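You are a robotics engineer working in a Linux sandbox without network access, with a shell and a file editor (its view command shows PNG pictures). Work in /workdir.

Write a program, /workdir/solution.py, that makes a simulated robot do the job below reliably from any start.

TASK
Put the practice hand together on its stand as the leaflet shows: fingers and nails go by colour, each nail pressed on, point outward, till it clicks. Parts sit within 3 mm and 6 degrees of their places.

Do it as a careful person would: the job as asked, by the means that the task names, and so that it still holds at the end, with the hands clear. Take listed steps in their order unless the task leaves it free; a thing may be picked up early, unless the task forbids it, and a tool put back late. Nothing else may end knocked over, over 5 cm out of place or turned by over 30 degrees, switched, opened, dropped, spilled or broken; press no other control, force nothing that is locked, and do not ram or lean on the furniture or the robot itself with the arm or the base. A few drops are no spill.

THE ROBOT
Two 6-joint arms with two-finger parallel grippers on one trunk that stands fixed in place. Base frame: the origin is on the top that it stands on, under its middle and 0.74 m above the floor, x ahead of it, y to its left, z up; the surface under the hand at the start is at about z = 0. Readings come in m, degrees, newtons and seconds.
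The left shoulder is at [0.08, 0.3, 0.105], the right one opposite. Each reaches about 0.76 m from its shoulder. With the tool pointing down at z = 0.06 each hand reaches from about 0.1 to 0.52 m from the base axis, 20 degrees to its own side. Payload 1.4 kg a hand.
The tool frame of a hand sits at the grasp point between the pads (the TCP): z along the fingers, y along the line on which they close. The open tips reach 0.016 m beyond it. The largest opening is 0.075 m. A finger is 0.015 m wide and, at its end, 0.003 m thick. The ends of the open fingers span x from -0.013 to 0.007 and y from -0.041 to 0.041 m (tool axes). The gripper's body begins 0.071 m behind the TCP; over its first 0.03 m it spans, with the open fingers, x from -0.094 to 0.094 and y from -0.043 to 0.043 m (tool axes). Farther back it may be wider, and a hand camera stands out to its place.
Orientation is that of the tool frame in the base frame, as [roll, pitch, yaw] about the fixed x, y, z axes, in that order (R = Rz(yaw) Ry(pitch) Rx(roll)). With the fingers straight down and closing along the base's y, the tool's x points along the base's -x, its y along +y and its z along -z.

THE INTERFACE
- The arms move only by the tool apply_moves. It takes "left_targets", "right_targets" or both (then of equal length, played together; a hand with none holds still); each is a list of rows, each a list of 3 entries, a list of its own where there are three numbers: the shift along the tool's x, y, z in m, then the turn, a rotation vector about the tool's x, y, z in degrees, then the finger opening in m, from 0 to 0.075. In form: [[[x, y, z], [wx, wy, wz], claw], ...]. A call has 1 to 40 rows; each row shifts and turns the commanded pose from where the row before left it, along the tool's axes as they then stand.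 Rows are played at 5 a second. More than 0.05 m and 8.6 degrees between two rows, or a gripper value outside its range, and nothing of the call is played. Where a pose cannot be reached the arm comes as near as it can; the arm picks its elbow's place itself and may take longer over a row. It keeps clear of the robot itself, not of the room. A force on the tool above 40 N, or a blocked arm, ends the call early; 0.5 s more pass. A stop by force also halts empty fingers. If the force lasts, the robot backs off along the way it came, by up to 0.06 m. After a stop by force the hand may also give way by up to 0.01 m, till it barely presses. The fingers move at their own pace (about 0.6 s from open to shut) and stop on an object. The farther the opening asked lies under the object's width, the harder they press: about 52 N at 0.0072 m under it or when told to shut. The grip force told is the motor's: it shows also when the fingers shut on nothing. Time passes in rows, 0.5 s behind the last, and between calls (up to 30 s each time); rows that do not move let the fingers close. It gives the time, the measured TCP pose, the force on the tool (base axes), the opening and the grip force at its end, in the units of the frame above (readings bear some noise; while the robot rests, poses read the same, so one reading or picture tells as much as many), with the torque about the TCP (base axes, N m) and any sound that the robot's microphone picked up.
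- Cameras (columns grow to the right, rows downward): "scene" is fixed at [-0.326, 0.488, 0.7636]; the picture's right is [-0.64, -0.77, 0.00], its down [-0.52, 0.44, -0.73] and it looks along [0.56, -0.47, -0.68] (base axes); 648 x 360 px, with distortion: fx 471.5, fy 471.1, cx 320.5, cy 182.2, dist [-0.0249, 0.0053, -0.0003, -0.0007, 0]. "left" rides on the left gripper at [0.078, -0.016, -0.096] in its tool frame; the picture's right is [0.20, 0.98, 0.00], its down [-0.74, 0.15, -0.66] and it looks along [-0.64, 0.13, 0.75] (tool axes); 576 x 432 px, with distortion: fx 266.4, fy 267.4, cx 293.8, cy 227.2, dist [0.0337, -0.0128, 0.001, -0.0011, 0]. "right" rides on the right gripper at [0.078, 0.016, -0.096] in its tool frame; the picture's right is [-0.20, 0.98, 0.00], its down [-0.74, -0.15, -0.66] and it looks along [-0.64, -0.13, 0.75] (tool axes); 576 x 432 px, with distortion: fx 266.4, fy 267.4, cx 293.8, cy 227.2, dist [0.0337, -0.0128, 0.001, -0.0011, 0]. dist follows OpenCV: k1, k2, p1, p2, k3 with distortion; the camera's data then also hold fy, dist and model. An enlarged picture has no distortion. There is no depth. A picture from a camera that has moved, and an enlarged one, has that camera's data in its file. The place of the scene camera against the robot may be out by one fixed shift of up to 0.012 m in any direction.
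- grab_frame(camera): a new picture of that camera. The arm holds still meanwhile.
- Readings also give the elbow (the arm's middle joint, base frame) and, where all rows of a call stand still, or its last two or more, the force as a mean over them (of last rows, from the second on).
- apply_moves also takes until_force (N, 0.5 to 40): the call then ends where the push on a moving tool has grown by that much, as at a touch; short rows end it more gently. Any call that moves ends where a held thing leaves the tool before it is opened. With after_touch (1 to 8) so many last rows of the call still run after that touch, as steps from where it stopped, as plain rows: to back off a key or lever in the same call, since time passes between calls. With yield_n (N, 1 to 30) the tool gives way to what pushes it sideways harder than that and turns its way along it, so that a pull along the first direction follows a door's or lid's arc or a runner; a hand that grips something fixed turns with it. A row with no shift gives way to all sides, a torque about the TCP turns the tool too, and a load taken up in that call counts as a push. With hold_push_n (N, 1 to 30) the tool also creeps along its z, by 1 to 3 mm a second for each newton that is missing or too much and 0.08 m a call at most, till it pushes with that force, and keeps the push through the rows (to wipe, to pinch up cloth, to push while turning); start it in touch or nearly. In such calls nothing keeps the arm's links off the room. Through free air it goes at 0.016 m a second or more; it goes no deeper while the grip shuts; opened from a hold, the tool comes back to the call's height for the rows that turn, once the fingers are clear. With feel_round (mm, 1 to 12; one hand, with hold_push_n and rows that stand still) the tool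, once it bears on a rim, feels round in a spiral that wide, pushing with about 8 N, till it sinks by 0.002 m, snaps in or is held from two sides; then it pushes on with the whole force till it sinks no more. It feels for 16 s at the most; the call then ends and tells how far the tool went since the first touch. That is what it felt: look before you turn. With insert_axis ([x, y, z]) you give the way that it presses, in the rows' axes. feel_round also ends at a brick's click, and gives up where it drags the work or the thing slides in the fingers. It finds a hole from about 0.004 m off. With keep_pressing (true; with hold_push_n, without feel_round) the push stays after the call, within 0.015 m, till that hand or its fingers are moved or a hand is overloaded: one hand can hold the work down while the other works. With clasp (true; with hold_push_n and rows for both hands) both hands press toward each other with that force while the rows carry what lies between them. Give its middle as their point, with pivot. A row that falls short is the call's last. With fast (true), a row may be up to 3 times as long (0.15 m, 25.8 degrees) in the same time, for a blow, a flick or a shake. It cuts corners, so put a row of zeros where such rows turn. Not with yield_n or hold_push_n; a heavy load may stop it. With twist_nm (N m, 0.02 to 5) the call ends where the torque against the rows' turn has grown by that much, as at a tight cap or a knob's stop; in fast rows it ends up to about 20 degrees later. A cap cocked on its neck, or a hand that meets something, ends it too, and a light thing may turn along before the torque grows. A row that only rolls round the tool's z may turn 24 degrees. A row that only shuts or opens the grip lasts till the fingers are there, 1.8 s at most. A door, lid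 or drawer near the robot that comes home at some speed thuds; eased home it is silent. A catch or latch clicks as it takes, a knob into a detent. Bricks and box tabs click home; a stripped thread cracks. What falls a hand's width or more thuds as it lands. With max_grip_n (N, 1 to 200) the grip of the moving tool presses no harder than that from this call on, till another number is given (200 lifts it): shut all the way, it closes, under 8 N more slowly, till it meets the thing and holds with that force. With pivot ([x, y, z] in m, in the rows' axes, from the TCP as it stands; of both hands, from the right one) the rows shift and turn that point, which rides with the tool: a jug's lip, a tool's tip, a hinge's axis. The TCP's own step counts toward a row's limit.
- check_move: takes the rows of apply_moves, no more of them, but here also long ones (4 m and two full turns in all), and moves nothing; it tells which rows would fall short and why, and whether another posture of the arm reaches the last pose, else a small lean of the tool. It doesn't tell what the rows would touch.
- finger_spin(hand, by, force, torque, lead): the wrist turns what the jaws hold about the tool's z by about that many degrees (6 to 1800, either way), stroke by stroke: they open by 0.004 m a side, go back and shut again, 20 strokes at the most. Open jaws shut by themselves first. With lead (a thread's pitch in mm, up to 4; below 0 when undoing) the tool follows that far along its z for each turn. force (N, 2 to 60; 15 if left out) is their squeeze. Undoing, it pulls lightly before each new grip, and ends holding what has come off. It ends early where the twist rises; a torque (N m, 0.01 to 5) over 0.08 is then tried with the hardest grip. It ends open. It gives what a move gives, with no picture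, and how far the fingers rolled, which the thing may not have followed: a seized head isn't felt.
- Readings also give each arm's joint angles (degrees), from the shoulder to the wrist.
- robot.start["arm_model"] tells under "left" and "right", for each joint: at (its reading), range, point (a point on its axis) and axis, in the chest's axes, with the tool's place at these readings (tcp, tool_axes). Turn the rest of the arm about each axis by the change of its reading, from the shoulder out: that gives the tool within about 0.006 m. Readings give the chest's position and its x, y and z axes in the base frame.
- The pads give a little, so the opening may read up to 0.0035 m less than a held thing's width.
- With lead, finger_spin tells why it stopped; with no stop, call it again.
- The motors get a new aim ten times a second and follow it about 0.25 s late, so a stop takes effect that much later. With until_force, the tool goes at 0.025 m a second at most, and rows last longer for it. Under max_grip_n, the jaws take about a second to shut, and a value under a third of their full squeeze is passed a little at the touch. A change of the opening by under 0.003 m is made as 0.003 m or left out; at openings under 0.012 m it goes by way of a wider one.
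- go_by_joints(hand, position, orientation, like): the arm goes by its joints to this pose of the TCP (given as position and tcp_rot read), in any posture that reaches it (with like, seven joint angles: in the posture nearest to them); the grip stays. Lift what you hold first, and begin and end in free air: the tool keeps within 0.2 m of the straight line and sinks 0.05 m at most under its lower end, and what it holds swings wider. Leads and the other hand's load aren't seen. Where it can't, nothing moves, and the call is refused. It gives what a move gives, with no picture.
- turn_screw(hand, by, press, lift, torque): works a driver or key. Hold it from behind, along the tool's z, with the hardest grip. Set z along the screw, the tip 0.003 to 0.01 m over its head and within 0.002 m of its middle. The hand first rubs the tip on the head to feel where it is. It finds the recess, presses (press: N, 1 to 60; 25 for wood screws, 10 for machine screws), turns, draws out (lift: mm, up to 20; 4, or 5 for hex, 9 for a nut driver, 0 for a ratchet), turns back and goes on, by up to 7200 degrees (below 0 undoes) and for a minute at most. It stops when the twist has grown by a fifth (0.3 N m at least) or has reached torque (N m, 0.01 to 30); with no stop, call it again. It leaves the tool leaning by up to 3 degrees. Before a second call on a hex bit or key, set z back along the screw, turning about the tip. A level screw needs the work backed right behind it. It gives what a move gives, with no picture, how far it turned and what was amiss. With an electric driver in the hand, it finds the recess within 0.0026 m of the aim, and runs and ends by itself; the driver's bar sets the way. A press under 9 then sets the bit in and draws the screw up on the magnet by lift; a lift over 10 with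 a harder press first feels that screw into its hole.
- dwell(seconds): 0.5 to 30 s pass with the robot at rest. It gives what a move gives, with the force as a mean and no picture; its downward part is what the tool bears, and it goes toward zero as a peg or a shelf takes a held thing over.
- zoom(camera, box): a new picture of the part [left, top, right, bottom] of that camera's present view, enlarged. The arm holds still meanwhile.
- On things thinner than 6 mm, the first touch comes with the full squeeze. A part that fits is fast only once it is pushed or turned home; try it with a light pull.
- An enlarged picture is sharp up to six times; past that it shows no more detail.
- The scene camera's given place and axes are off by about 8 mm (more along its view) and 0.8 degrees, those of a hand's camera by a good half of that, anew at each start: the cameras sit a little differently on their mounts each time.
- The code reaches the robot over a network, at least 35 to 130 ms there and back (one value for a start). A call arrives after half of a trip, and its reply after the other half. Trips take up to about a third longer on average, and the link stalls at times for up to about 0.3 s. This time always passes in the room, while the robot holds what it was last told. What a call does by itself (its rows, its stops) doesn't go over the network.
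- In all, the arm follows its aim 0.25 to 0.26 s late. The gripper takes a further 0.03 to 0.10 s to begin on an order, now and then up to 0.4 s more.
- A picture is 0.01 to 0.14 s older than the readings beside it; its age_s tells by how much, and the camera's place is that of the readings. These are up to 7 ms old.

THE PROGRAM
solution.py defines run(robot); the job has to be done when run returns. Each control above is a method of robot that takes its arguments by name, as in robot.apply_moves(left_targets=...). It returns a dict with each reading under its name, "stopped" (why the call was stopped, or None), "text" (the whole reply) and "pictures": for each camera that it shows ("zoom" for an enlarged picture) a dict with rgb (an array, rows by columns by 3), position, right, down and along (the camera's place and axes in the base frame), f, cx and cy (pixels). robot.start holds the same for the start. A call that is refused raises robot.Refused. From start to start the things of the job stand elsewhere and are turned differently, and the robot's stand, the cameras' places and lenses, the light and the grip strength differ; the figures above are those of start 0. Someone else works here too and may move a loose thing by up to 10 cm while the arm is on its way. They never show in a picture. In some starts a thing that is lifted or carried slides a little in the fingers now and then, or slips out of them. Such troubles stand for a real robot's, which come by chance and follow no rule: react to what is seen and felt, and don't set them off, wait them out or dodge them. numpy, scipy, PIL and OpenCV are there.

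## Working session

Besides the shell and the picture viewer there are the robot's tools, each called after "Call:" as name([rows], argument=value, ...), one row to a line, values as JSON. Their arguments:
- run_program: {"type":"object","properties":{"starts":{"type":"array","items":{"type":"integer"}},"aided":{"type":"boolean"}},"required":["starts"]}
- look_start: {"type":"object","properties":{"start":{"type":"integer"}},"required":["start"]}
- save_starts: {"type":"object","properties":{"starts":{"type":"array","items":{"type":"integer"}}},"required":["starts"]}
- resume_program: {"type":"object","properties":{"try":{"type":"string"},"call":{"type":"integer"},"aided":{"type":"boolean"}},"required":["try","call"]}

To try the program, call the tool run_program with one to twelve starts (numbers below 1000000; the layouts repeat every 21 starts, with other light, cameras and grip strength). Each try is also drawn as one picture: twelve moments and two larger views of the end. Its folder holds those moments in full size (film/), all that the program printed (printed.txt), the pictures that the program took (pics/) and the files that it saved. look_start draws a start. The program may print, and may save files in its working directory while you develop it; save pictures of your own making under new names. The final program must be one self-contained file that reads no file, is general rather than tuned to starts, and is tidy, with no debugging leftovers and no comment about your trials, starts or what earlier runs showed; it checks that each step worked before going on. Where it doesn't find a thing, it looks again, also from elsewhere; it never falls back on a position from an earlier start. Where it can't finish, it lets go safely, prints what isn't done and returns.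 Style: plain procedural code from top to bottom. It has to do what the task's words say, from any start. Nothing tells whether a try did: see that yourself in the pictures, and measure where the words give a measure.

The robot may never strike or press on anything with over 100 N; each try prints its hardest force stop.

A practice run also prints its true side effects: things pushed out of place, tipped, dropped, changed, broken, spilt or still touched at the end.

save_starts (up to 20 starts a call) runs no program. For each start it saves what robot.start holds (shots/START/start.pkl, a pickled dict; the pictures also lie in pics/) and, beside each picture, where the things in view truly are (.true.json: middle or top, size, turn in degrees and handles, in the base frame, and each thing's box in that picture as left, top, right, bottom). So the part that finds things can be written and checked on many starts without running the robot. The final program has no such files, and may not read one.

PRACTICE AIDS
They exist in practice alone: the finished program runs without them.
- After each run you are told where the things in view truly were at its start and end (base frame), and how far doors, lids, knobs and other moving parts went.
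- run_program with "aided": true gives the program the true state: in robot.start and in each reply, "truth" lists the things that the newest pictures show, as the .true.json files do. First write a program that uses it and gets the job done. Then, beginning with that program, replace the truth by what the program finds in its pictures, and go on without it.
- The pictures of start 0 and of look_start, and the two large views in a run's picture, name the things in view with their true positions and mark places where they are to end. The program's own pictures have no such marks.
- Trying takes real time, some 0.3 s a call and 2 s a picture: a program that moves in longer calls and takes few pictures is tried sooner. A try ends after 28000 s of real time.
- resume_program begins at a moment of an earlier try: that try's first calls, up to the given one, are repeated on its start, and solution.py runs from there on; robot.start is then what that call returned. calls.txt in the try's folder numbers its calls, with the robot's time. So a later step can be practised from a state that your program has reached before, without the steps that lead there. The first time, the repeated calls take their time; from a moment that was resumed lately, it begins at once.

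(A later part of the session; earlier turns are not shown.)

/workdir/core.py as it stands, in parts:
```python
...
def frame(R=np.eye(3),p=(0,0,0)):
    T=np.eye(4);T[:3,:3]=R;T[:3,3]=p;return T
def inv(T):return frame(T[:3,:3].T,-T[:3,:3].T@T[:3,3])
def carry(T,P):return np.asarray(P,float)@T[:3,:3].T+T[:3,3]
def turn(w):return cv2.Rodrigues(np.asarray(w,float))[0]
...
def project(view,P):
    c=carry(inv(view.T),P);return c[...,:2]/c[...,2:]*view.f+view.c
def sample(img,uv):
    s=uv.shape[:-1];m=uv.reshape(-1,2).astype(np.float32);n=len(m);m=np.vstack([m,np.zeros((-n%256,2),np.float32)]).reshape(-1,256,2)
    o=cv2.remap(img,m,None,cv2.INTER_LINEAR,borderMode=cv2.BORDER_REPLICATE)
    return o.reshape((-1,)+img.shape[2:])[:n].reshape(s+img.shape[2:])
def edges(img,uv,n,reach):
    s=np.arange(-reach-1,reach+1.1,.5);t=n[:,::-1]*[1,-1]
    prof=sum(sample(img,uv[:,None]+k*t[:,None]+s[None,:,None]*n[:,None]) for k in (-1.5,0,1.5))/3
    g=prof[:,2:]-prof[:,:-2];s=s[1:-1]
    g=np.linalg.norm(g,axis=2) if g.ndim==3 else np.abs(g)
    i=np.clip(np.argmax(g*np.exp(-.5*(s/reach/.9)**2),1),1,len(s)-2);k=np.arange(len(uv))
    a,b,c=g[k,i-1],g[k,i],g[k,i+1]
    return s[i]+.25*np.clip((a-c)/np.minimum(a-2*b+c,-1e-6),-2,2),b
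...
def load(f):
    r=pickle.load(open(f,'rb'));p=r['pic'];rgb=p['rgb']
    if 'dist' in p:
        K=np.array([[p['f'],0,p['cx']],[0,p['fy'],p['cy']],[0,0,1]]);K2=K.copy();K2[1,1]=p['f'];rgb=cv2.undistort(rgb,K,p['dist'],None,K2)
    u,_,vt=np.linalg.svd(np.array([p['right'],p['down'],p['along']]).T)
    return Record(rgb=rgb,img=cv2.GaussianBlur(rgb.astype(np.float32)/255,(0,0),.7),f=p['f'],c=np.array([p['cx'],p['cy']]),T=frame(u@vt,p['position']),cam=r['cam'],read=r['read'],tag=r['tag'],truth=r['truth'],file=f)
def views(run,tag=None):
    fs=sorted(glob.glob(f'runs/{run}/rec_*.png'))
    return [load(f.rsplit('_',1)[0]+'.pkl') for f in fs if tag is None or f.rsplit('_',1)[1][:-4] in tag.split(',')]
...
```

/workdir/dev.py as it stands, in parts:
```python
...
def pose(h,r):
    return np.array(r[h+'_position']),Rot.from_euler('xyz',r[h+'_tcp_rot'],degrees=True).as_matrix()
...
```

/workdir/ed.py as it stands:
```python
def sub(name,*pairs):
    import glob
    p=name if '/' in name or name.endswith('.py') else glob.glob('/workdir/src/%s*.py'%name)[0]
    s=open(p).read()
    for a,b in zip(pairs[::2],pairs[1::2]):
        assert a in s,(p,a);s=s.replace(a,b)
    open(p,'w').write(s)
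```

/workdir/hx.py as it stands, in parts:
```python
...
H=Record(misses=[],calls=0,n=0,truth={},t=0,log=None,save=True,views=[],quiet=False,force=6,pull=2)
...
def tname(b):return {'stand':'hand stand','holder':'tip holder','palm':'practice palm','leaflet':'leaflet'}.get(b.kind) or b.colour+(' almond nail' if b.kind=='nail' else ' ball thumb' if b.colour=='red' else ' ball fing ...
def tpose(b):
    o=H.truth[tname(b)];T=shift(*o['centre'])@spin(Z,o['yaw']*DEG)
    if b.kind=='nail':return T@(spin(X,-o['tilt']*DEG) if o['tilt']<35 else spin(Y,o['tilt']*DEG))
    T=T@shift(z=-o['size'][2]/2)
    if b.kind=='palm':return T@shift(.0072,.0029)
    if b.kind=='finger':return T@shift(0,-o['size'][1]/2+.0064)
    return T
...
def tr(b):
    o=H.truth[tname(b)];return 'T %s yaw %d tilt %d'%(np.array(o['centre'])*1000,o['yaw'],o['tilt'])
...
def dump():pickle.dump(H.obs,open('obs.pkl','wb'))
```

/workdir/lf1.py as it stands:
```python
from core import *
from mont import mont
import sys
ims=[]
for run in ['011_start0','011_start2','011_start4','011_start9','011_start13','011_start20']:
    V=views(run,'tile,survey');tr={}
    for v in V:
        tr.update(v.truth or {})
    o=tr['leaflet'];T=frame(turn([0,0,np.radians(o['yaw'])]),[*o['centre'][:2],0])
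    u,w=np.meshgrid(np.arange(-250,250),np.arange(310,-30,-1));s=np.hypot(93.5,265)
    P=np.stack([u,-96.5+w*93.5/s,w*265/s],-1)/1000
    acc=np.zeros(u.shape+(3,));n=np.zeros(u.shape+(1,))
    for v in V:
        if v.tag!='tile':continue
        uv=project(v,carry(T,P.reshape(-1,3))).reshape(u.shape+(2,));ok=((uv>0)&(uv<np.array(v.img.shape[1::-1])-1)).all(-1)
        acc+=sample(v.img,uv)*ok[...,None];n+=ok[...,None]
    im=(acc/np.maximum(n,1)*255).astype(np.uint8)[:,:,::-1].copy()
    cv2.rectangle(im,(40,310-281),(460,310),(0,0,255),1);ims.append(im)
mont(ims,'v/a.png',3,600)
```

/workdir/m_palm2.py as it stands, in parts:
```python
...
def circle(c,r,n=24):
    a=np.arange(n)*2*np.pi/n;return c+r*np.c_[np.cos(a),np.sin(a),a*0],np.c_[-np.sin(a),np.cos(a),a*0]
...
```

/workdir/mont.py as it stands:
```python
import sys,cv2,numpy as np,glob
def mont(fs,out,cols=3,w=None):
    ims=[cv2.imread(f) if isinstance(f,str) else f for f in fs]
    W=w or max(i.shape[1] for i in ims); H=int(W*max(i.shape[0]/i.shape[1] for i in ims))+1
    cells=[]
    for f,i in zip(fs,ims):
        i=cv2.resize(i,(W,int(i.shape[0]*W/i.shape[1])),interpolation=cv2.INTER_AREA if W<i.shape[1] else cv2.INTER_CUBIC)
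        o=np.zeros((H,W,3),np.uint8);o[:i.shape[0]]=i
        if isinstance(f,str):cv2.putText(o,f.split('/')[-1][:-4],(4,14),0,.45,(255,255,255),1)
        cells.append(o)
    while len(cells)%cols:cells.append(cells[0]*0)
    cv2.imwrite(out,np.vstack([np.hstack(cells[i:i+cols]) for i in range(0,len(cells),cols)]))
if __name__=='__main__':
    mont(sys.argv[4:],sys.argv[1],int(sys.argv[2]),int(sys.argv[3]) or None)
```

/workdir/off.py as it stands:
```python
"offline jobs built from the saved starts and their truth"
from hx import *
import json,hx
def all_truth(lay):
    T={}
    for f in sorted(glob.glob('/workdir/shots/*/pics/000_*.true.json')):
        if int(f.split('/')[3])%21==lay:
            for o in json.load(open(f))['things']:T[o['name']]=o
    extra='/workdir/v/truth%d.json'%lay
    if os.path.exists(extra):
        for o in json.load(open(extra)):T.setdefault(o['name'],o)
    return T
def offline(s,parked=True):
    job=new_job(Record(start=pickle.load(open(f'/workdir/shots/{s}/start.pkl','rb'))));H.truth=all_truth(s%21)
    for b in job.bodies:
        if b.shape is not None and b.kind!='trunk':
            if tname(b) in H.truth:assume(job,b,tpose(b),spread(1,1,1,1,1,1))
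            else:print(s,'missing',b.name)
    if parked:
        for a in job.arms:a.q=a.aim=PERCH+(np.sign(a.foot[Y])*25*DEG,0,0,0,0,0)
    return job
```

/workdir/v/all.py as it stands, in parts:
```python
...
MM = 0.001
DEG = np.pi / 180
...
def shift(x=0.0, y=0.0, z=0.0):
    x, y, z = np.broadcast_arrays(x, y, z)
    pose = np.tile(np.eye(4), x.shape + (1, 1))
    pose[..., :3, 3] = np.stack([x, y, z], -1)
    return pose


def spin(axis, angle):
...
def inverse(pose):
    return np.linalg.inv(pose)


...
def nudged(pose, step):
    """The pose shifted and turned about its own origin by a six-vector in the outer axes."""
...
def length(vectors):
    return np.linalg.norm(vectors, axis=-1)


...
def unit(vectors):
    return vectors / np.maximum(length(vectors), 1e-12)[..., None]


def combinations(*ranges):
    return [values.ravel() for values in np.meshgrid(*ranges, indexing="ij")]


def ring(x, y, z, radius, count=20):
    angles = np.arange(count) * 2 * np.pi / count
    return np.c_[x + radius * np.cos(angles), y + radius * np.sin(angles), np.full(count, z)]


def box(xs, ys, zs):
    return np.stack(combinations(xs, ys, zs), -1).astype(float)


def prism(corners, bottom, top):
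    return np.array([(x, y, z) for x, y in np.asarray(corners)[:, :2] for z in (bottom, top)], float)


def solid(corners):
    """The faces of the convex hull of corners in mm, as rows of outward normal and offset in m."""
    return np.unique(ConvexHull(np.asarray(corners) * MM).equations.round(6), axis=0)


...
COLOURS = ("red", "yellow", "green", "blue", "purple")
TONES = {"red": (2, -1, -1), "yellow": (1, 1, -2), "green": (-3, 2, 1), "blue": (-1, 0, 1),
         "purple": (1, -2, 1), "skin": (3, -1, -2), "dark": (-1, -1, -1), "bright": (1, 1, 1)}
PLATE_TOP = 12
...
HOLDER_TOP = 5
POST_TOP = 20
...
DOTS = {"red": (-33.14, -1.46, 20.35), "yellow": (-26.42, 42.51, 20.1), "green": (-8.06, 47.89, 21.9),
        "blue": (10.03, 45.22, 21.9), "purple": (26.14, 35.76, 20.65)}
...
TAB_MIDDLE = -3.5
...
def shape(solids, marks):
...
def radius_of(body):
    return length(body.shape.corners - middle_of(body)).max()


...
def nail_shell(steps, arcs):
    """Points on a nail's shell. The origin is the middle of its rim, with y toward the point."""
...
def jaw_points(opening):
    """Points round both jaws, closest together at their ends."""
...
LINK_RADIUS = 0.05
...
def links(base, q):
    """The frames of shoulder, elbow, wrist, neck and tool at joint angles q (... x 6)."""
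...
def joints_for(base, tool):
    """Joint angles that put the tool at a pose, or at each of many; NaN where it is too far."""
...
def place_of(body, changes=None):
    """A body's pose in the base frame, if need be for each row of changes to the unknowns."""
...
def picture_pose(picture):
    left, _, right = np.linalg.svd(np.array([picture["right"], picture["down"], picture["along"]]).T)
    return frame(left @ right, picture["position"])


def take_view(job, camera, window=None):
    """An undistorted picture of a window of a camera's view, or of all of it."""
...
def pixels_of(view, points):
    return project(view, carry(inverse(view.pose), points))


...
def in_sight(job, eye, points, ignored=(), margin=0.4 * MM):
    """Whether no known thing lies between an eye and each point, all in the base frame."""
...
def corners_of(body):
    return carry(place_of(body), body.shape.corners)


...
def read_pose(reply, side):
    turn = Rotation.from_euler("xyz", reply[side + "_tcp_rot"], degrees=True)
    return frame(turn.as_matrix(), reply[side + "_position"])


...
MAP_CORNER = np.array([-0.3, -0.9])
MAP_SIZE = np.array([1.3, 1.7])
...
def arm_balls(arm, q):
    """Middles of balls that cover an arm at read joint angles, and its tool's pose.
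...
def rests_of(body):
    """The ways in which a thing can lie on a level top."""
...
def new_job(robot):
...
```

View /workdir/v/a.png

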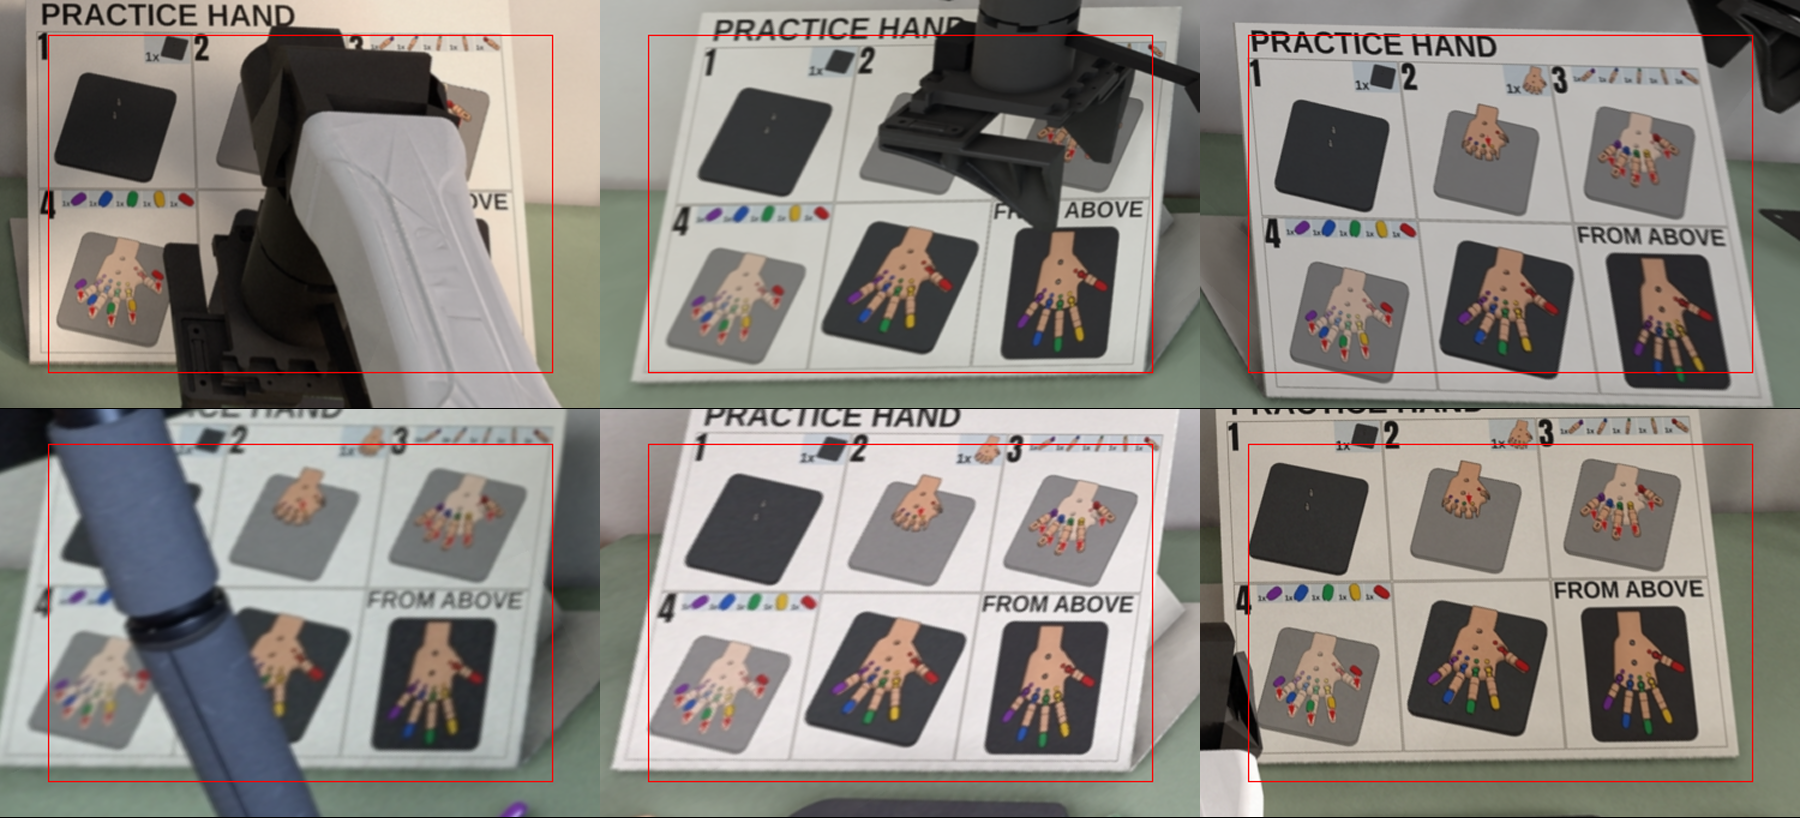

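```bash
cd /workdir && sed -i "s/np.arange(310,-30,-1));s=np.hypot(93.5,265)/np.arange(330,-30,-1));s=297./; s/w\*93.5\/s/w*134\/s/; s/(40,310-281),(460,310)/(40,330-297),(460,330)/; s/'v\/a.png',3,600/'v\/a.png',3,420/" lf1.py && python3 lf1.py && echo ok
```

```text
ok
```

View /workdir/v/a.png

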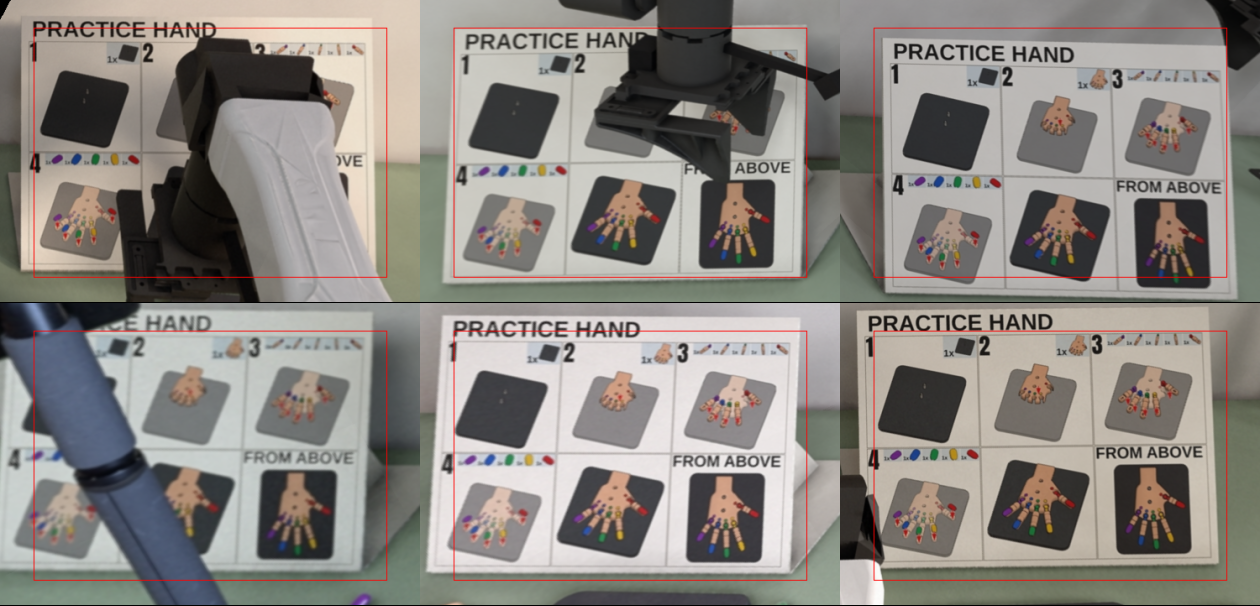

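```bash
cd /workdir && cat > lf2.py <<'E'
from core import *
from mont import mont
run='011_start4'
V=views(run,'tile');tr={}
for v in V:tr.update(v.truth or {})
o=tr['leaflet'];print(o);T=frame(turn([0,0,np.radians(o['yaw'])]),[*o['centre'][:2],0])
u,w=np.meshgrid(np.arange(-250,250,.5),np.arange(340,-40,-.5))
P=np.stack([u,-96.5+w*.5,w*.866],-1)/1000
acc=np.zeros(u.shape+(3,));n=np.zeros(u.shape+(1,))
for v in V:
    uv=project(v,carry(T,P.reshape(-1,3))).reshape(u.shape+(2,));ok=((uv>0)&(uv<np.array(v.img.shape[1::-1])-1)).all(-1)
    acc+=sample(v.img,uv)*ok[...,None];n+=ok[...,None]
im=(acc/np.maximum(n,1)*255).astype(np.uint8)[:,:,::-1].copy();cv2.imwrite('v/lf.png',im)
g=cv2.GaussianBlur(im.astype(np.float32),(0,0),1.5)
def edge(pts,n):
    n=np.tile(n,(len(pts),1)).astype(float);off,st=edges(g,pts,n,14);p=pts+off[:,None]*n
    l=cv2.fitLine(p.astype(np.float32),cv2.DIST_L1,0,.01,.01)[:,0];return np.cross([l[2],l[3],1],[l[2]+l[0],l[3]+l[1],1])
cv2.imwrite('v/a.png',im)
E
python3 lf2.py
```

```text
{'name': 'leaflet', 'centre': [0.549, -0.254, 0.133], 'size': [0.42, 0.193, 0.265], 'yaw': -178.0, 'tilt': 0, 'foot_top_z': [0.0, 0.265]}
```

View /workdir/v/a.png

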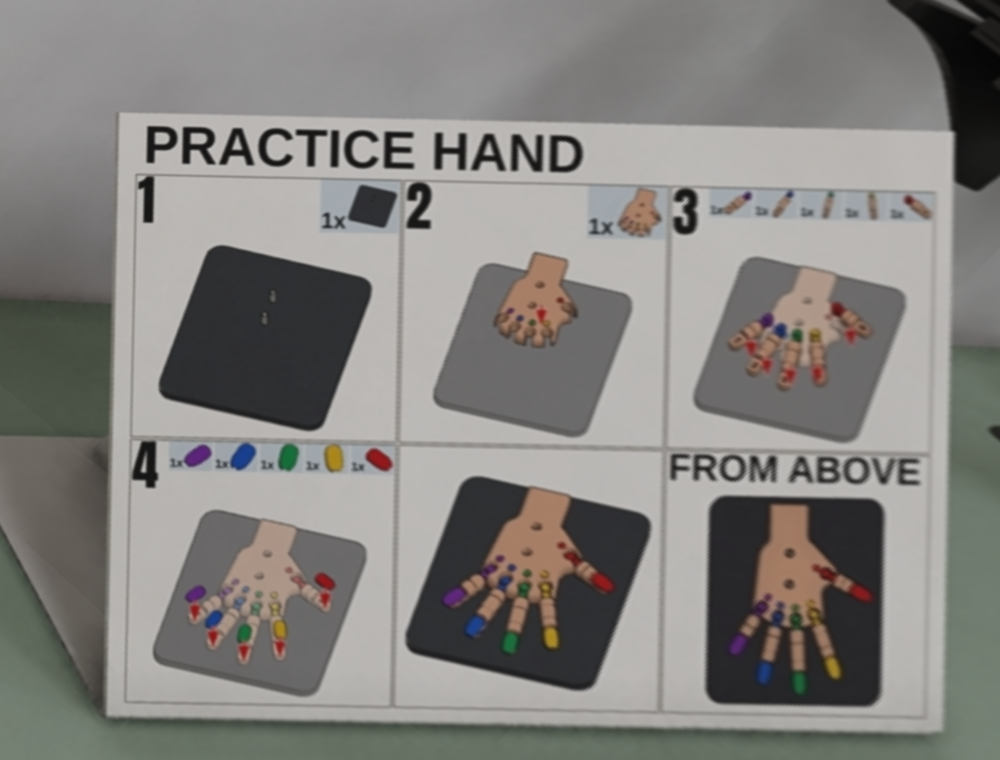

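```bash
cd /workdir && python3 - <<'E'
from off import *
Hm=cv2.getPerspectiveTransform(np.float32([(119,113),(955,132),(943,732),(106,717)]),np.float32([(-210,302),(210,302),(210,0),(-210,0)]))
Q=np.float32([[(211,242),(376,279),(321,433),(155,396)],[(482,261),(636,294),(584,439),(429,404)],[(743,254),(910,290),(856,445),(689,408)],[(204,507),(371,543),(316,698),(149,661)],[(466,473),(655,513),(591,693),(401,652)],[(709,495),(885,499),(881,707),(705,703)]])
for q in Q:
    p=cv2.perspectiveTransform(q[None],Hm)[0];print(p.mean(0),(p[1]-p[0]+p[2]-p[3])/4,(p[0]-p[3]+p[1]-p[2])/4)
mine=None
for s in range(21):
    job=offline(s);T=H.truth
    names={tname(b) for b in job.bodies if b.shape is not None and b.kind!='trunk'}
    pts=np.vstack([corners_of(b)[:,:2] for b in job.parts+[job.stand,job.holder] if b.pose is not None]).astype(np.float32);hull=cv2.convexHull(pts)
    print(s,[(n[:10],(np.array(o['centre'][:2])*1000).astype(int).tolist(),round(o['foot_top_z'][1]*1000),round(-1000*cv2.pointPolygonTest(hull,tuple(map(float,o['centre'][:2])),True))) for n,o in T.items() if n not in names and 'brush' not in n])
a=job.arms[0]
for q in (LOOKOUT,PERCH):
    t=links(a.base,q)[-1];c=t@a.camera.nominal;print('tool',t[:3,3]*1000,'low',carry(t,np.vstack([GRIPPER_POINTS,jaw_points(.075)]))[:,2].min(),'cam',c[:3,3]*1000,c[:3,2]*10)
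E
```

```text
[-134.3  191.3] [41.6 -8.4] [13.1 38.8]
[ -0.4 188.1] [39.  -7.7] [12.4 36.4]
[133.7 191. ] [42.3 -8.3] [12.8 39.1]
[-134.4   58.8] [41.9 -8.3] [12.9 38.9]
[-0.3 71.1] [47.8 -9.2] [15.2 45.3]
[134.   64.5] [44.4 -0.2] [-0.1 52.3]
0 [('tall glass', [690, -399], 150, 294)]
1 []
2 []
3 []
4 [('tall glass', [-49, -390], 150, 331)]
5 [('tall glass', [640, -449], 150, 261)]
6 []
7 []
8 [('tall glass', [690, -399], 150, 337)]
9 [('tall glass', [242, -452], 150, 326)]
10 [('tall glass', [690, -449], 150, 313)]
11 [('tall glass', [690, -449], 150, 362)]
12 []
13 missing tip holder
13 [('cotton bud', [65, 631], 95, 555)]
14 []
15 []
16 []
17 missing tip holder
17 [('cotton bud', [65, 631], 95, 597)]
18 []
19 [('tall glass', [690, -449], 150, 346)]
20 [('tall glass', [690, -549], 150, 359)]
tool [337.1 300.  327.1] low 0.31058587685650385 cam [215.9 283.7 350.3] [ 9.8  1.3 -1.6]
tool [329.2 300.  443.3] low 0.39538614713777787 cam [208.2 283.7 419.5] [9.7 1.3 2.1]
```

```bash
cd /workdir && cat > hl1.py <<'E'
from core import *
from mont import mont
ims=[]
for run in ['011_start0','011_start2','011_start4','011_start20']:
    V=views(run,'tile,survey');tr={}
    for v in V:tr.update(v.truth or {})
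    if run=='011_start0':
        for v in V[:4]+V[9:11]:print(v.cam,v.img.shape,round(v.f,1),v.c)
    o=tr['tip holder'];T=frame(turn([0,0,np.radians(o['yaw'])]),[*o['centre'][:2],0])
    u,w=np.meshgrid(np.arange(-150,150,.5),np.arange(55,-55,-.5));P=carry(T,np.stack([u,w,0*u+5],-1).reshape(-1,3)/1000)
    def worth(v):
        c=carry(inv(v.T),[T[:3,3]])[0];uv=project(v,P[::500]);ok=((uv>0)&(uv<np.array(v.img.shape[1::-1])-1)).all(-1).mean()
        return (c[2]>0)*ok**4*v.f/c[2]*(v.T[2,3]/np.linalg.norm(c))
    for v in sorted(V,key=worth)[-2:]:ims.append((sample(v.img,project(v,P).reshape(u.shape+(2,)))**.8*255).astype(np.uint8)[:,:,::-1].copy())
mont(ims,'v/a.png',2,500)
E
python3 hl1.py
```

```text
scene (359, 648, 3) 1207.9 [832.1 472.6]
scene (359, 648, 3) 1214.4 [834.  185.1]
scene (359, 648, 3) 1206.5 [ 831.7 -102.1]
scene (359, 648, 3) 1218.7 [314.5 473.6]
left (432, 576, 3) 266.4 [293.8 227.2]
left (432, 576, 3) 266.4 [293.8 227.2]
```

View /workdir/v/a.png

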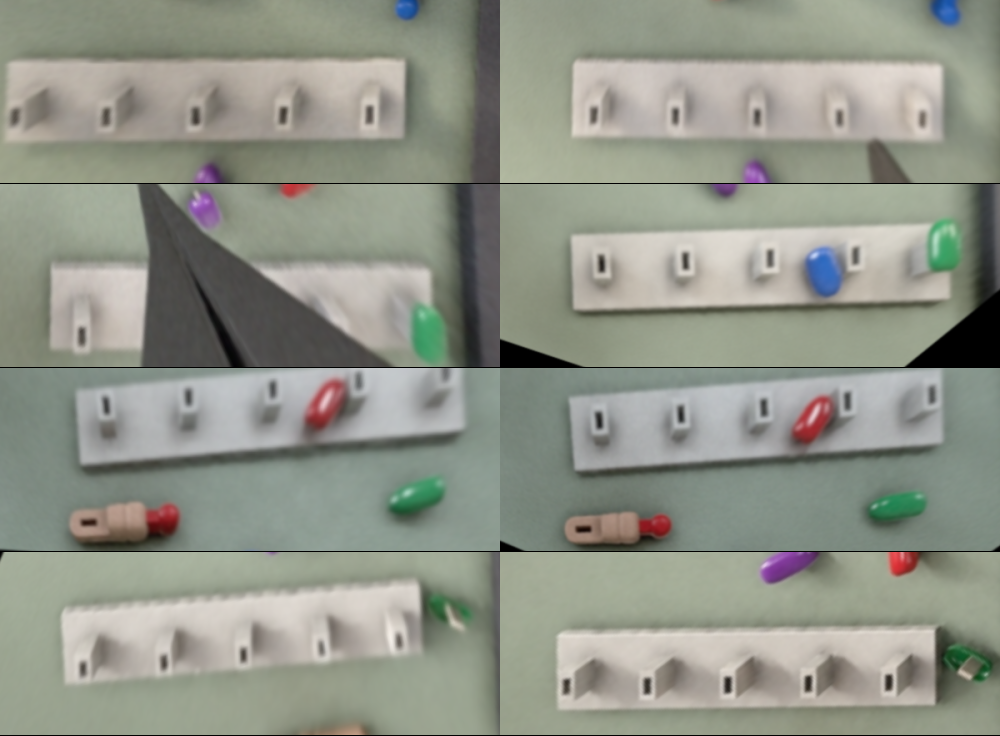

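```bash
cd /workdir && cp -r src src_040 && python3 - <<'E'
from ed import sub
sub('20',
'''# Sizes in this section are in mm. A shape has solids, for sight lines and clearance, and
# marks: convex outlines that show in a picture as a step of a known tone.
''','''# Sizes in this section are in mm. A shape has solids, for sight lines and clearance; marks, which
# are convex outlines that show in a picture as a step of a known tone; and probes, which are groups
# of points at which a sort of surface has to show (1) or must not show (-1).
''',
'''TAB_WIDTH = 3

''','''TAB_WIDTH = 3
# The leaflet's panels: the middle of each, and its half sides.
PANELS = np.array([[(-134.3, 191.3), (41.6, -8.4), (13.1, 38.8)], [(-0.4, 188.1), (39, -7.7), (12.4, 36.4)],
                   [(133.7, 191), (42.3, -8.3), (12.8, 39.1)], [(-134.4, 58.8), (41.9, -8.3), (12.9, 38.9)],
                   [(-0.3, 71.1), (47.8, -9.2), (15.2, 45.3)], [(134, 64.5), (44.4, 0), (0, 52.3)]])

''',
'''def mark(corners, tone, count, noise=0.1, keep=None):
    return Record(corners=np.asarray(corners, float) * MM, tone=unit(np.array(TONES[tone], float)),
                  count=count, noise=noise * MM, keep=keep)


def shape(solids, marks):
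''','''def mark(corners, sort, count, noise=0.1, keep=None):
    return Record(corners=np.asarray(corners, float) * MM, sort=sort, tone=unit(np.array(TONES[sort], float)),
                  count=count, noise=noise * MM, keep=keep)


def border(half_x, half_y, z, shares=(-0.85, -0.3, 0.3, 0.85)):
    """Points along the sides of a level rectangle."""
    shares = np.array(shares)
    return np.vstack([box(half_x * shares, (-half_y, half_y), (z,)), box((-half_x, half_x), half_y * shares, (z,))])


def shape(solids, marks, probes=()):
''',
'''    return Record(solids=[solid(part) for part in solids], parts=parts, marks=marks,
''','''    probes = [Record(sort=sort, sign=sign, points=np.asarray(points, float) * MM) for sort, sign, points in probes]
    return Record(solids=[solid(part) for part in solids], parts=parts, marks=marks, probes=probes,
''',
'''    return shape([plate] + pins, [mark(plate, "dark", 200, 0.6)] + [mark(head, "bright", 16, 0.3) for head in heads])
''','''    return shape([plate] + pins, [mark(plate, "dark", 200, 0.6)] + [mark(head, "bright", 16, 0.3) for head in heads],
                 [("dark", 1, np.vstack([border(99, 118, PLATE_TOP), border(80, 100, PLATE_TOP)])),
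                  ("dark", -1, np.vstack([border(118, 137, 6), border(135, 155, 6)]))])
''',
'''    posts = [box((x - 4.5, x + 4.5), (-11, 4), (HOLDER_TOP, POST_TOP)) for x in range(-88, 89, 44)]
    return shape([plate] + posts, [mark(plate, "bright", 80, 0.6)])


def leaflet_shape():
    """A card folded like a tent, with its print toward -y."""
    return shape([[(x, y, z) for x in (-210, 210) for y, z in ((-96.5, 0), (96.5, 0), (-3, 265), (3, 265))]], [])
''','''    places = [(x, TAB_MIDDLE, 0) for x in range(-88, 89, 44)]
    posts = [box((-4.5, 4.5), (-7.5, 7.5), (HOLDER_TOP, POST_TOP)) + place for place in places]
    slots = [mark(box((-1.95, 1.95), (-4.75, 4.75), (POST_TOP,)) + place, "dark", 10, 0.5) for place in places]
    return shape([plate] + posts, [mark(plate, "bright", 80, 0.6)] + slots,
                 [("bright", 1, border(104, 16, HOLDER_TOP)), ("table", 1, np.vstack([border(117, 29, 2), border(126, 38, 2)]))])


def leaflet_shape():
    """A card that leans back on a foot, with its print toward -y."""
    card = [(x, y, z) for x in (-210, 210) for y, z in ((-96.5, 0), (96.5, 0), (54.5, 261.5), (58, 265))]

    def printed(panels, points):
        flat = (np.c_[np.ones(len(points)), points[:, :2]] @ PANELS[list(panels)]).reshape(-1, 2)
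        return carry(shift(0, -96.5) @ spin(X, 60 * DEG), np.pad(flat, ((0, 0), (0, 1))))

    return shape([card], [mark(printed([k], border(1, 1, 0)), "dark", 24, 1.5) for k in range(6)],
                 [("dark", 1, printed((0, 4, 5), border(0.85, 0.85, 0, (-0.9, 0.9)))),
                  ("bright", 1, printed(range(6), border(1.2, 1.15, 0, (-0.6, 0.6)))),
                  ("skin", 1, printed(range(1, 6), box((-0.15,), (0.3, 0.5), (0,))))])
''',
'''    return shape([part * squeeze for part in (wrist, back, heel)], dots + holes)
''','''    inside = np.vstack([box((-14, 14), (-66, -45, -20), (18,)), box((-22, -8, 10, 24), (2, 28), (20,))])
    outside = prism([(0, -88), (-36, -68), (36, -68), (-38, -45), (38, -45), (-58, -18), (50, -15), (54, 15), (56, 45),
                     (-58, 38), (-45, 74), (0, 83), (38, 72)], 9, 9)
    return shape([part * squeeze for part in (wrist, back, heel)], dots + holes,
                 [("skin", 1, inside), ("skin", -1, outside), ("colour", 1, [DOTS[colour] for colour in COLOURS])])
''',
'''        mark(tip, "skin", 40, 0.15, lambda at: at[:, Y] > (slot - 9) * MM)])
''','''        mark(tip, "skin", 40, 0.15, lambda at: at[:, Y] > (slot - 9) * MM)], [
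        (colour, 1, np.vstack([ring(0, 0, 8, 3, 5), (0, 9, 6)])),
        ("skin", 1, np.vstack([box((-4, 4), np.linspace(22, slot - 12, 3), (8,)), box((-5, 5), (slot + 5,), (6,))])),
        ("skin", -1, np.vstack([box((-17, 17), np.linspace(18, slot + 5, 4), (7,)), box((-4, 4), (-12, slot + 21), (6,))]))])
''',
'''    return shape([nail_shell(7, 5), tab], [mark(nail_shell(19, 13), colour, 72, 0.12)])
''','''    return shape([nail_shell(7, 5), tab], [mark(nail_shell(19, 13), colour, 72, 0.12)],
                 [(colour, 1, np.vstack([ring(0, 0, 3, 1, 10) * (size, 2.1 * size, 1) for size in (2.5, 5)])),
                  (colour, -1, np.vstack([ring(0, 0, 3, 1, 12) * (size, size + 6.5, 1) for size in (11, 16)]))])
''')
sub('50','''def solids_of(body):''','''def wide_view(job, camera, tiles):
    """All of a camera's view, put together from so many enlarged pictures a side."""
    view = Record(camera=camera, focal=camera.focal * tiles, centre=(camera.centre + 0.5) * tiles - 0.5,
                  size=camera.size.astype(int) * tiles)
    view.image = np.zeros((*view.size[::-1], 3), np.float32)
    for corner in np.stack(combinations(range(tiles), range(tiles)), -1):
        window = np.clip(np.r_[corner - 0.03, corner + 1.03] / tiles, 0, 1) * np.tile(camera.size, 2)
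        tile = take_view(job, camera, window)
        scale = view.focal / tile.focal
        cv2.warpAffine(tile.image, np.c_[scale * np.eye(2), view.centre - scale * tile.centre], view.size.tolist(),
                       view.image, cv2.INTER_LINEAR, cv2.BORDER_TRANSPARENT)
    view.pose = place_of(camera)
    return view


def solids_of(body):''')
E
cat > src/74_spotting.py <<'E'


# ---------------------------------------------------------------- spotting things by their colours

# By sort of surface: its hue, how far that may be off, and its least and most saturation.
HUES = {"red": (358, 13, 0.5, 1), "yellow": (46, 11, 0.48, 1), "green": (143, 25, 0.38, 1), "blue": (219, 18, 0.45, 1),
        "purple": (277, 22, 0.35, 1), "skin": (21, 11, 0.22, 0.68), "table": (112, 50, 0.07, 0.33)}
TABLE_TINT = np.array([-0.14, 0, -0.16])
LEAST_LIKENESS = 0.62


def rays_of(view, pixels):
    """The directions, in the base's axes, in which pixels look."""
    flat = (pixels - view.centre) / view.focal
    return unit(np.concatenate([flat, np.ones(flat.shape[:-1] + (1,))], -1)) @ view.pose[:3, :3].T


def on_level(eye, rays, heights):
    """Where rays from an eye come down to heights."""
    return eye + rays * ((heights - eye[Z]) / np.minimum(rays[..., Z], -0.02))[..., None]


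def hidden_by_arms(job, view, step=8):
    """Which pixels of a view look at an arm or at what it holds."""
    columns, rows = (np.arange(step / 2, size, step) for size in view.size)
    eye, rays = view.pose[:3, 3], rays_of(view, np.stack(combinations(rows, columns)[::-1], -1))
    hidden = ~in_sight(job, eye, on_level(eye, rays, 0), [body for body in job.bodies if not body.hand], 3 * MM)
    for arm in job.arms:
        balls = arm_balls(arm, arm.q)[0][:-6 if arm is view.camera.hand else None] - eye
        hidden |= (rays @ balls.T > np.sqrt(np.maximum(length(balls) ** 2 - LINK_RADIUS ** 2, 0))).any(-1)
    return cv2.resize(hidden.reshape(len(rows), -1).astype(np.uint8), view.size.tolist(), interpolation=cv2.INTER_NEAREST) > 0


def balance_camera(view, pixels):
    """Take a camera's colour cast and brightness from those of some pixels that show the green table."""
    tints = np.log((pixels + 1e-3) / (pixels[:, 1:2] + 1e-3))
    table = (tints.sum(1) < -0.17) & (tints[:, 0] < 0.03) & (tints > -0.5).all(1) & (pixels[:, 1] > 0.22) & (pixels[:, 1] < 0.93)
    if table.mean() > 0.15:
        view.camera.gains = np.exp(TABLE_TINT - np.median(tints[table], 0)).astype(np.float32)
        view.camera.brightness = np.median(pixels[table, 1])


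def signs_in(job, view):
    """For each sort of surface a picture that is 1 where it shows, -1 where it does not, and 0 where that is open."""
    shows = ~hidden_by_arms(job, view)
    balance_camera(view, view.image[::5, ::5][shows[::5, ::5]])
    hue, saturation, value = cv2.split(cv2.cvtColor(view.image * view.camera.gains, cv2.COLOR_RGB2HSV))
    value /= view.camera.brightness
    sorts = {sort: (np.abs((hue - middle + 180) % 360 - 180) < off) & (saturation > least) & (saturation <= most) & (value > 0.25)
             for sort, (middle, off, least, most) in HUES.items()}
    sorts["colour"] = np.any([sorts[colour] for colour in COLOURS], 0)
    sorts["dark"] = (value < 0.4) | (value < 0.68) & ~sorts["table"] & (saturation < 0.35)
    sorts["bright"] = (value > 0.8) & (saturation < 0.2) & ~sorts["table"]
    signs = {sort: cv2.GaussianBlur((2 * mask.astype(np.float32) - 1) * shows, (0, 0), 1) for sort, mask in sorts.items()}
    for sign in signs.values():
        sign[[0, -1]] = sign[:, [0, -1]] = 0
    return signs


def rub_out(view, signs, body):
    """Take the leaflet, or a part's coloured marks, out of the signs, so that nothing else is taken for them."""
    patches = [(part.corners, [part.sort]) for part in body.shape.marks if part.sort in COLOURS]
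    for corners, sorts in [(body.shape.corners, signs)] if body.kind == "leaflet" else patches:
        seen = carry(inverse(view.pose) @ place_of(body), corners)
        if seen[:, Z].min() > 0.02:
            hull = cv2.convexHull(project(view, seen).astype(np.int32))
            for sort in sorts:
                cv2.fillConvexPoly(signs[sort], hull, 0)
                cv2.polylines(signs[sort], [hull], True, 0, int(6 * MM * view.focal / seen[:, Z].mean()) + 1)


def likeness(view, signs, body, poses):
    """How well a view bears out each of many poses of a body, up to 1."""
    before_camera = (inverse(view.pose) @ poses).astype(np.float32)
    scores = [group.sign * sample(signs[group.sort], project(view, carry(before_camera, group.points))).mean(-1)
              for group in body.shape.probes]
    return 0.7 * np.mean(scores, 0) + 0.3 * np.min(scores, 0)


def spot(job, view, signs, body, tilt=0.0):
    """The pose of a body that a view bears out best, and how well. It may be tilted by some degrees."""
    key, count, size = body.shape.probes[0], 40000 if body.parent is None else 8000, radius_of(body)
    pixels = np.argwhere(signs[key.sort] > 0.5)[:, ::-1]
    if len(pixels) < 8:
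        return None, 0.0
    poses = spin(Z, job.random.uniform(-np.pi, np.pi, count)) @ rests_of(body)[0]
    probes = carry(poses, job.random.choice(key.points, (count, 1)))[:, 0]
    poses[:, :3, 3] += on_level(view.pose[:3, 3], rays_of(view, job.random.choice(pixels, count)), probes[:, Z]) - probes
    poses = poses[(np.abs(poses[:, :2, 3] - MAP_CORNER - MAP_SIZE / 2) < MAP_SIZE / 2).all(-1)]
    if not len(poses):
        return None, 0.0
    for share in np.geomspace(1, 0.15, 7):
        kept = poses[np.argsort(-likeness(view, signs, body, poses))[:int(40 * share)]]
        steps = job.random.normal(0, share, (30 * len(kept), 6)) * (size / 8, size / 8, 0, tilt * DEG, tilt * DEG, 0.15)
        poses = np.vstack([kept, nudged(np.repeat(kept, 30, 0), steps)])
    scores = likeness(view, signs, body, poses)
    return poses[scores.argmax()], scores.max()
E
python3 - <<'E'
from ed import sub
sub('90','''    camera.nominal = picture_pose(picture)
''','''    camera.nominal, camera.gains, camera.brightness = picture_pose(picture), np.ones(3, np.float32), 0.55
''')
E
cat > f1.py <<'E'
"offline: spot everything in the saved survey views"
from hx import *
import core,sys
from mont import mont
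def views_of(run):
    V=core.views(run,'tile,survey');tr={}
    for v in V:tr.update(v.truth or {})
    job=new_job(Record(start=pickle.load(open('shots/%d/start.pkl'%(int(run.split('start')[1])%21),'rb'))));H.truth=tr;out=[]
    tiles=[v for v in V if v.tag=='tile'];f=1300.;size=np.array([1800,1000]);c=size/2;im=np.zeros((1000,1800,3),np.float32)
    for t in tiles:s=f/t.f;cv2.warpAffine(t.img,np.c_[s*np.eye(2),c-s*t.c],size.tolist(),im,cv2.INTER_LINEAR,cv2.BORDER_TRANSPARENT)
    out.append((Record(camera=job.scene,image=im,focal=f,centre=c,size=size,pose=tiles[0].T),tiles[0].read))
    for v in [v for v in V if v.tag=='survey'][1::4]:
        out.append((Record(camera=job.arms[v.cam=='right'].camera,image=v.img,focal=v.f,centre=v.c,size=np.array([576,432]),pose=v.T),v.read))
    return job,out
if __name__=='__main__':
  ims=[]
  for run in sys.argv[1:]:
    job,out=views_of('011_start'+run)
    for view,read in out:
        for a in job.arms:a.q=joints_for(a.base,read_pose(read,a.side));a.opening=.075
        t=time.time();signs=signs_in(job,view);row=[]
        o=(view.image*100).astype(np.uint8)
        for c,col in dict(table=(40,90,90),dark=(0,0,0),bright=(230,230,230),skin=(255,190,160),red=(255,0,0),yellow=(255,255,0),green=(0,255,0),blue=(0,80,255),purple=(255,0,255)).items():o[signs[c]>0]=col
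        o[signs['red']==0]=(90,60,20)
        for b in [job.leaflet,job.stand,job.holder]+job.parts:
            P,s=spot(job,view,signs,b);b.pose=P
            if P is None:row.append('  --   ');continue
            e=length(P[:2,3]-tpose(b)[:2,3])*1000 if tname(b) in H.truth else -1
            row.append('%3d%s%-3d'%(s*100,'/' if e<70 else '!',min(e,999)))
            if s>LEAST_LIKENESS:
                rub_out(view,signs,b)
                for g in b.shape.probes:
                    for u in pixels_of(view,carry(P,g.points)):cv2.circle(o,tuple(np.clip(u,-99,9999).astype(int).tolist()),view.size[0]//500,(255,120,0) if g.sign>0 else (0,255,255),-1)
        print(run,view.camera.name[0],' '.join(row),'%.1fs'%(time.time()-t));ims.append(o[:,:,::-1])
  pickle.dump(ims,open('v/f1.pkl','wb'))
E
python3 f1.py 0 2 9 13
```

```text
0 s  13/44   45!999  60/16   99/16   59!999  99/16   99/15   -3!235  99/12   87/18   98/15   70!465  83/15   98/16  1.1s
0 l  11!141  46/34   65/35   41!519  45!639  91/28   67/57   97/34   95/35   64/40   78!72   81/42   55!217  83/49  0.6s
0 l  20/20   59/19   61/21   18!442  -6!403  52!561  57!620  99/19   57!654  82/25   67!451  63!300  62!403  64!462 0.8s
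0 l  23/16   44/16   82/33   22!424  53!537  53!563  58!631  62!421  54!661  87/22   63!463  86/22   98!233  94/26  0.7s
0 r   4!306  44/16   32!587  21/40   95/23   67/10   31/11   91/14   92/9     --     44!666  67!322   --      --    0.7s
0 r   7!734  42!109  41/53   19!471   5!370  -6!383  99/3     9!255   --     97/6    78/15   41!321  90/12    --    0.6s
2 s  51/7    99/8    71/5    14!618  99/5    99/7    76/7    67!478  67!636  93/7    95/6    90/14   97/6    97/8   1.0s
2 l   9!555  82/27   71/24   14!322  99/15   99/16   31!646  -4!331  -8!257  89/18   50!539  86/47   84/30   85/16  0.5s
2 l  12!128  42/35   39/19   26!533  18!145  99/10   52!498  94/11   57!624  96/10   64!522  62!267  97/19   97/9   0.6s
2 l  32/38   74/20   38/28   34!479  62!587  80/9    51!481  61/16   55!607  95/11   68!507  93/22   98/15   65!369 0.6s
2 r   5!81   43/16   47/15   21!649  99/1    29!420  38!564  23!511  67/6    92/3    60!564  89/14   96/5    99/1   0.6s
9 s  32/60   72/43   42!135  22!393  99/25   99/37   99/27   97/39   56!427  76/40   61!453  90/32   89/33   80/35  0.8s
9 l  54/27   55!362  88/12   28!452  95/17   48!335  59!666  52!436  99/11   91/10   93!156  94/11   94/13   93/15  0.6s
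9 l   5!650  49/12   61/9    15/31    4!286   --     31!261  31!196   --     85/9     --     78/8    67/15    --    0.6s
9 l   9!142  49/6    41!287   8!363   0!290  59!336  37!547  39!337  45!380  77/4    70!402  69!284  93/9    91/8   0.6s
9 r   4!523  49/14   79/17   19/42   99/19   87/19   57!258  99/15   99/15   42!306  94/18   79/15    --      --    0.6s
9 r  10!141  43!553  27!380  14!602  94/22   29/31    --      --      --      --     80!180   --      --      --    0.5s
13 s  54/45   99/28   99/19   15!974  91/21   57/25   70/13   61/22   76/24   96/18   89/18   82/20   94/15   96/16  1.1s
13 l   7!528  39!452  38!396  12!471   --      --      --     14!552  -1!615   --      --      --     47!571  44!569 0.5s
13 r   8!129  69/15   67!72   57/2    69!91   82/43   26!620  64/28   14!619  80/39   61!72   51!274  94/49   73!873 0.6s
13 r  13!149  46!387  24!350  31!395  35!726  71!475  62!628  55!501  71!609  43!485  64!604  34!321  63!531  27!558 0.8s
```

```bash
cd /workdir && python3 - <<'E'
import pickle
from mont import mont
ims=pickle.load(open('v/f1.pkl','rb'))
mont([ims[i] for i in (0,3,6,7,11,17)],'v/a.png',3,520)
E
```

```text
(no output)
```

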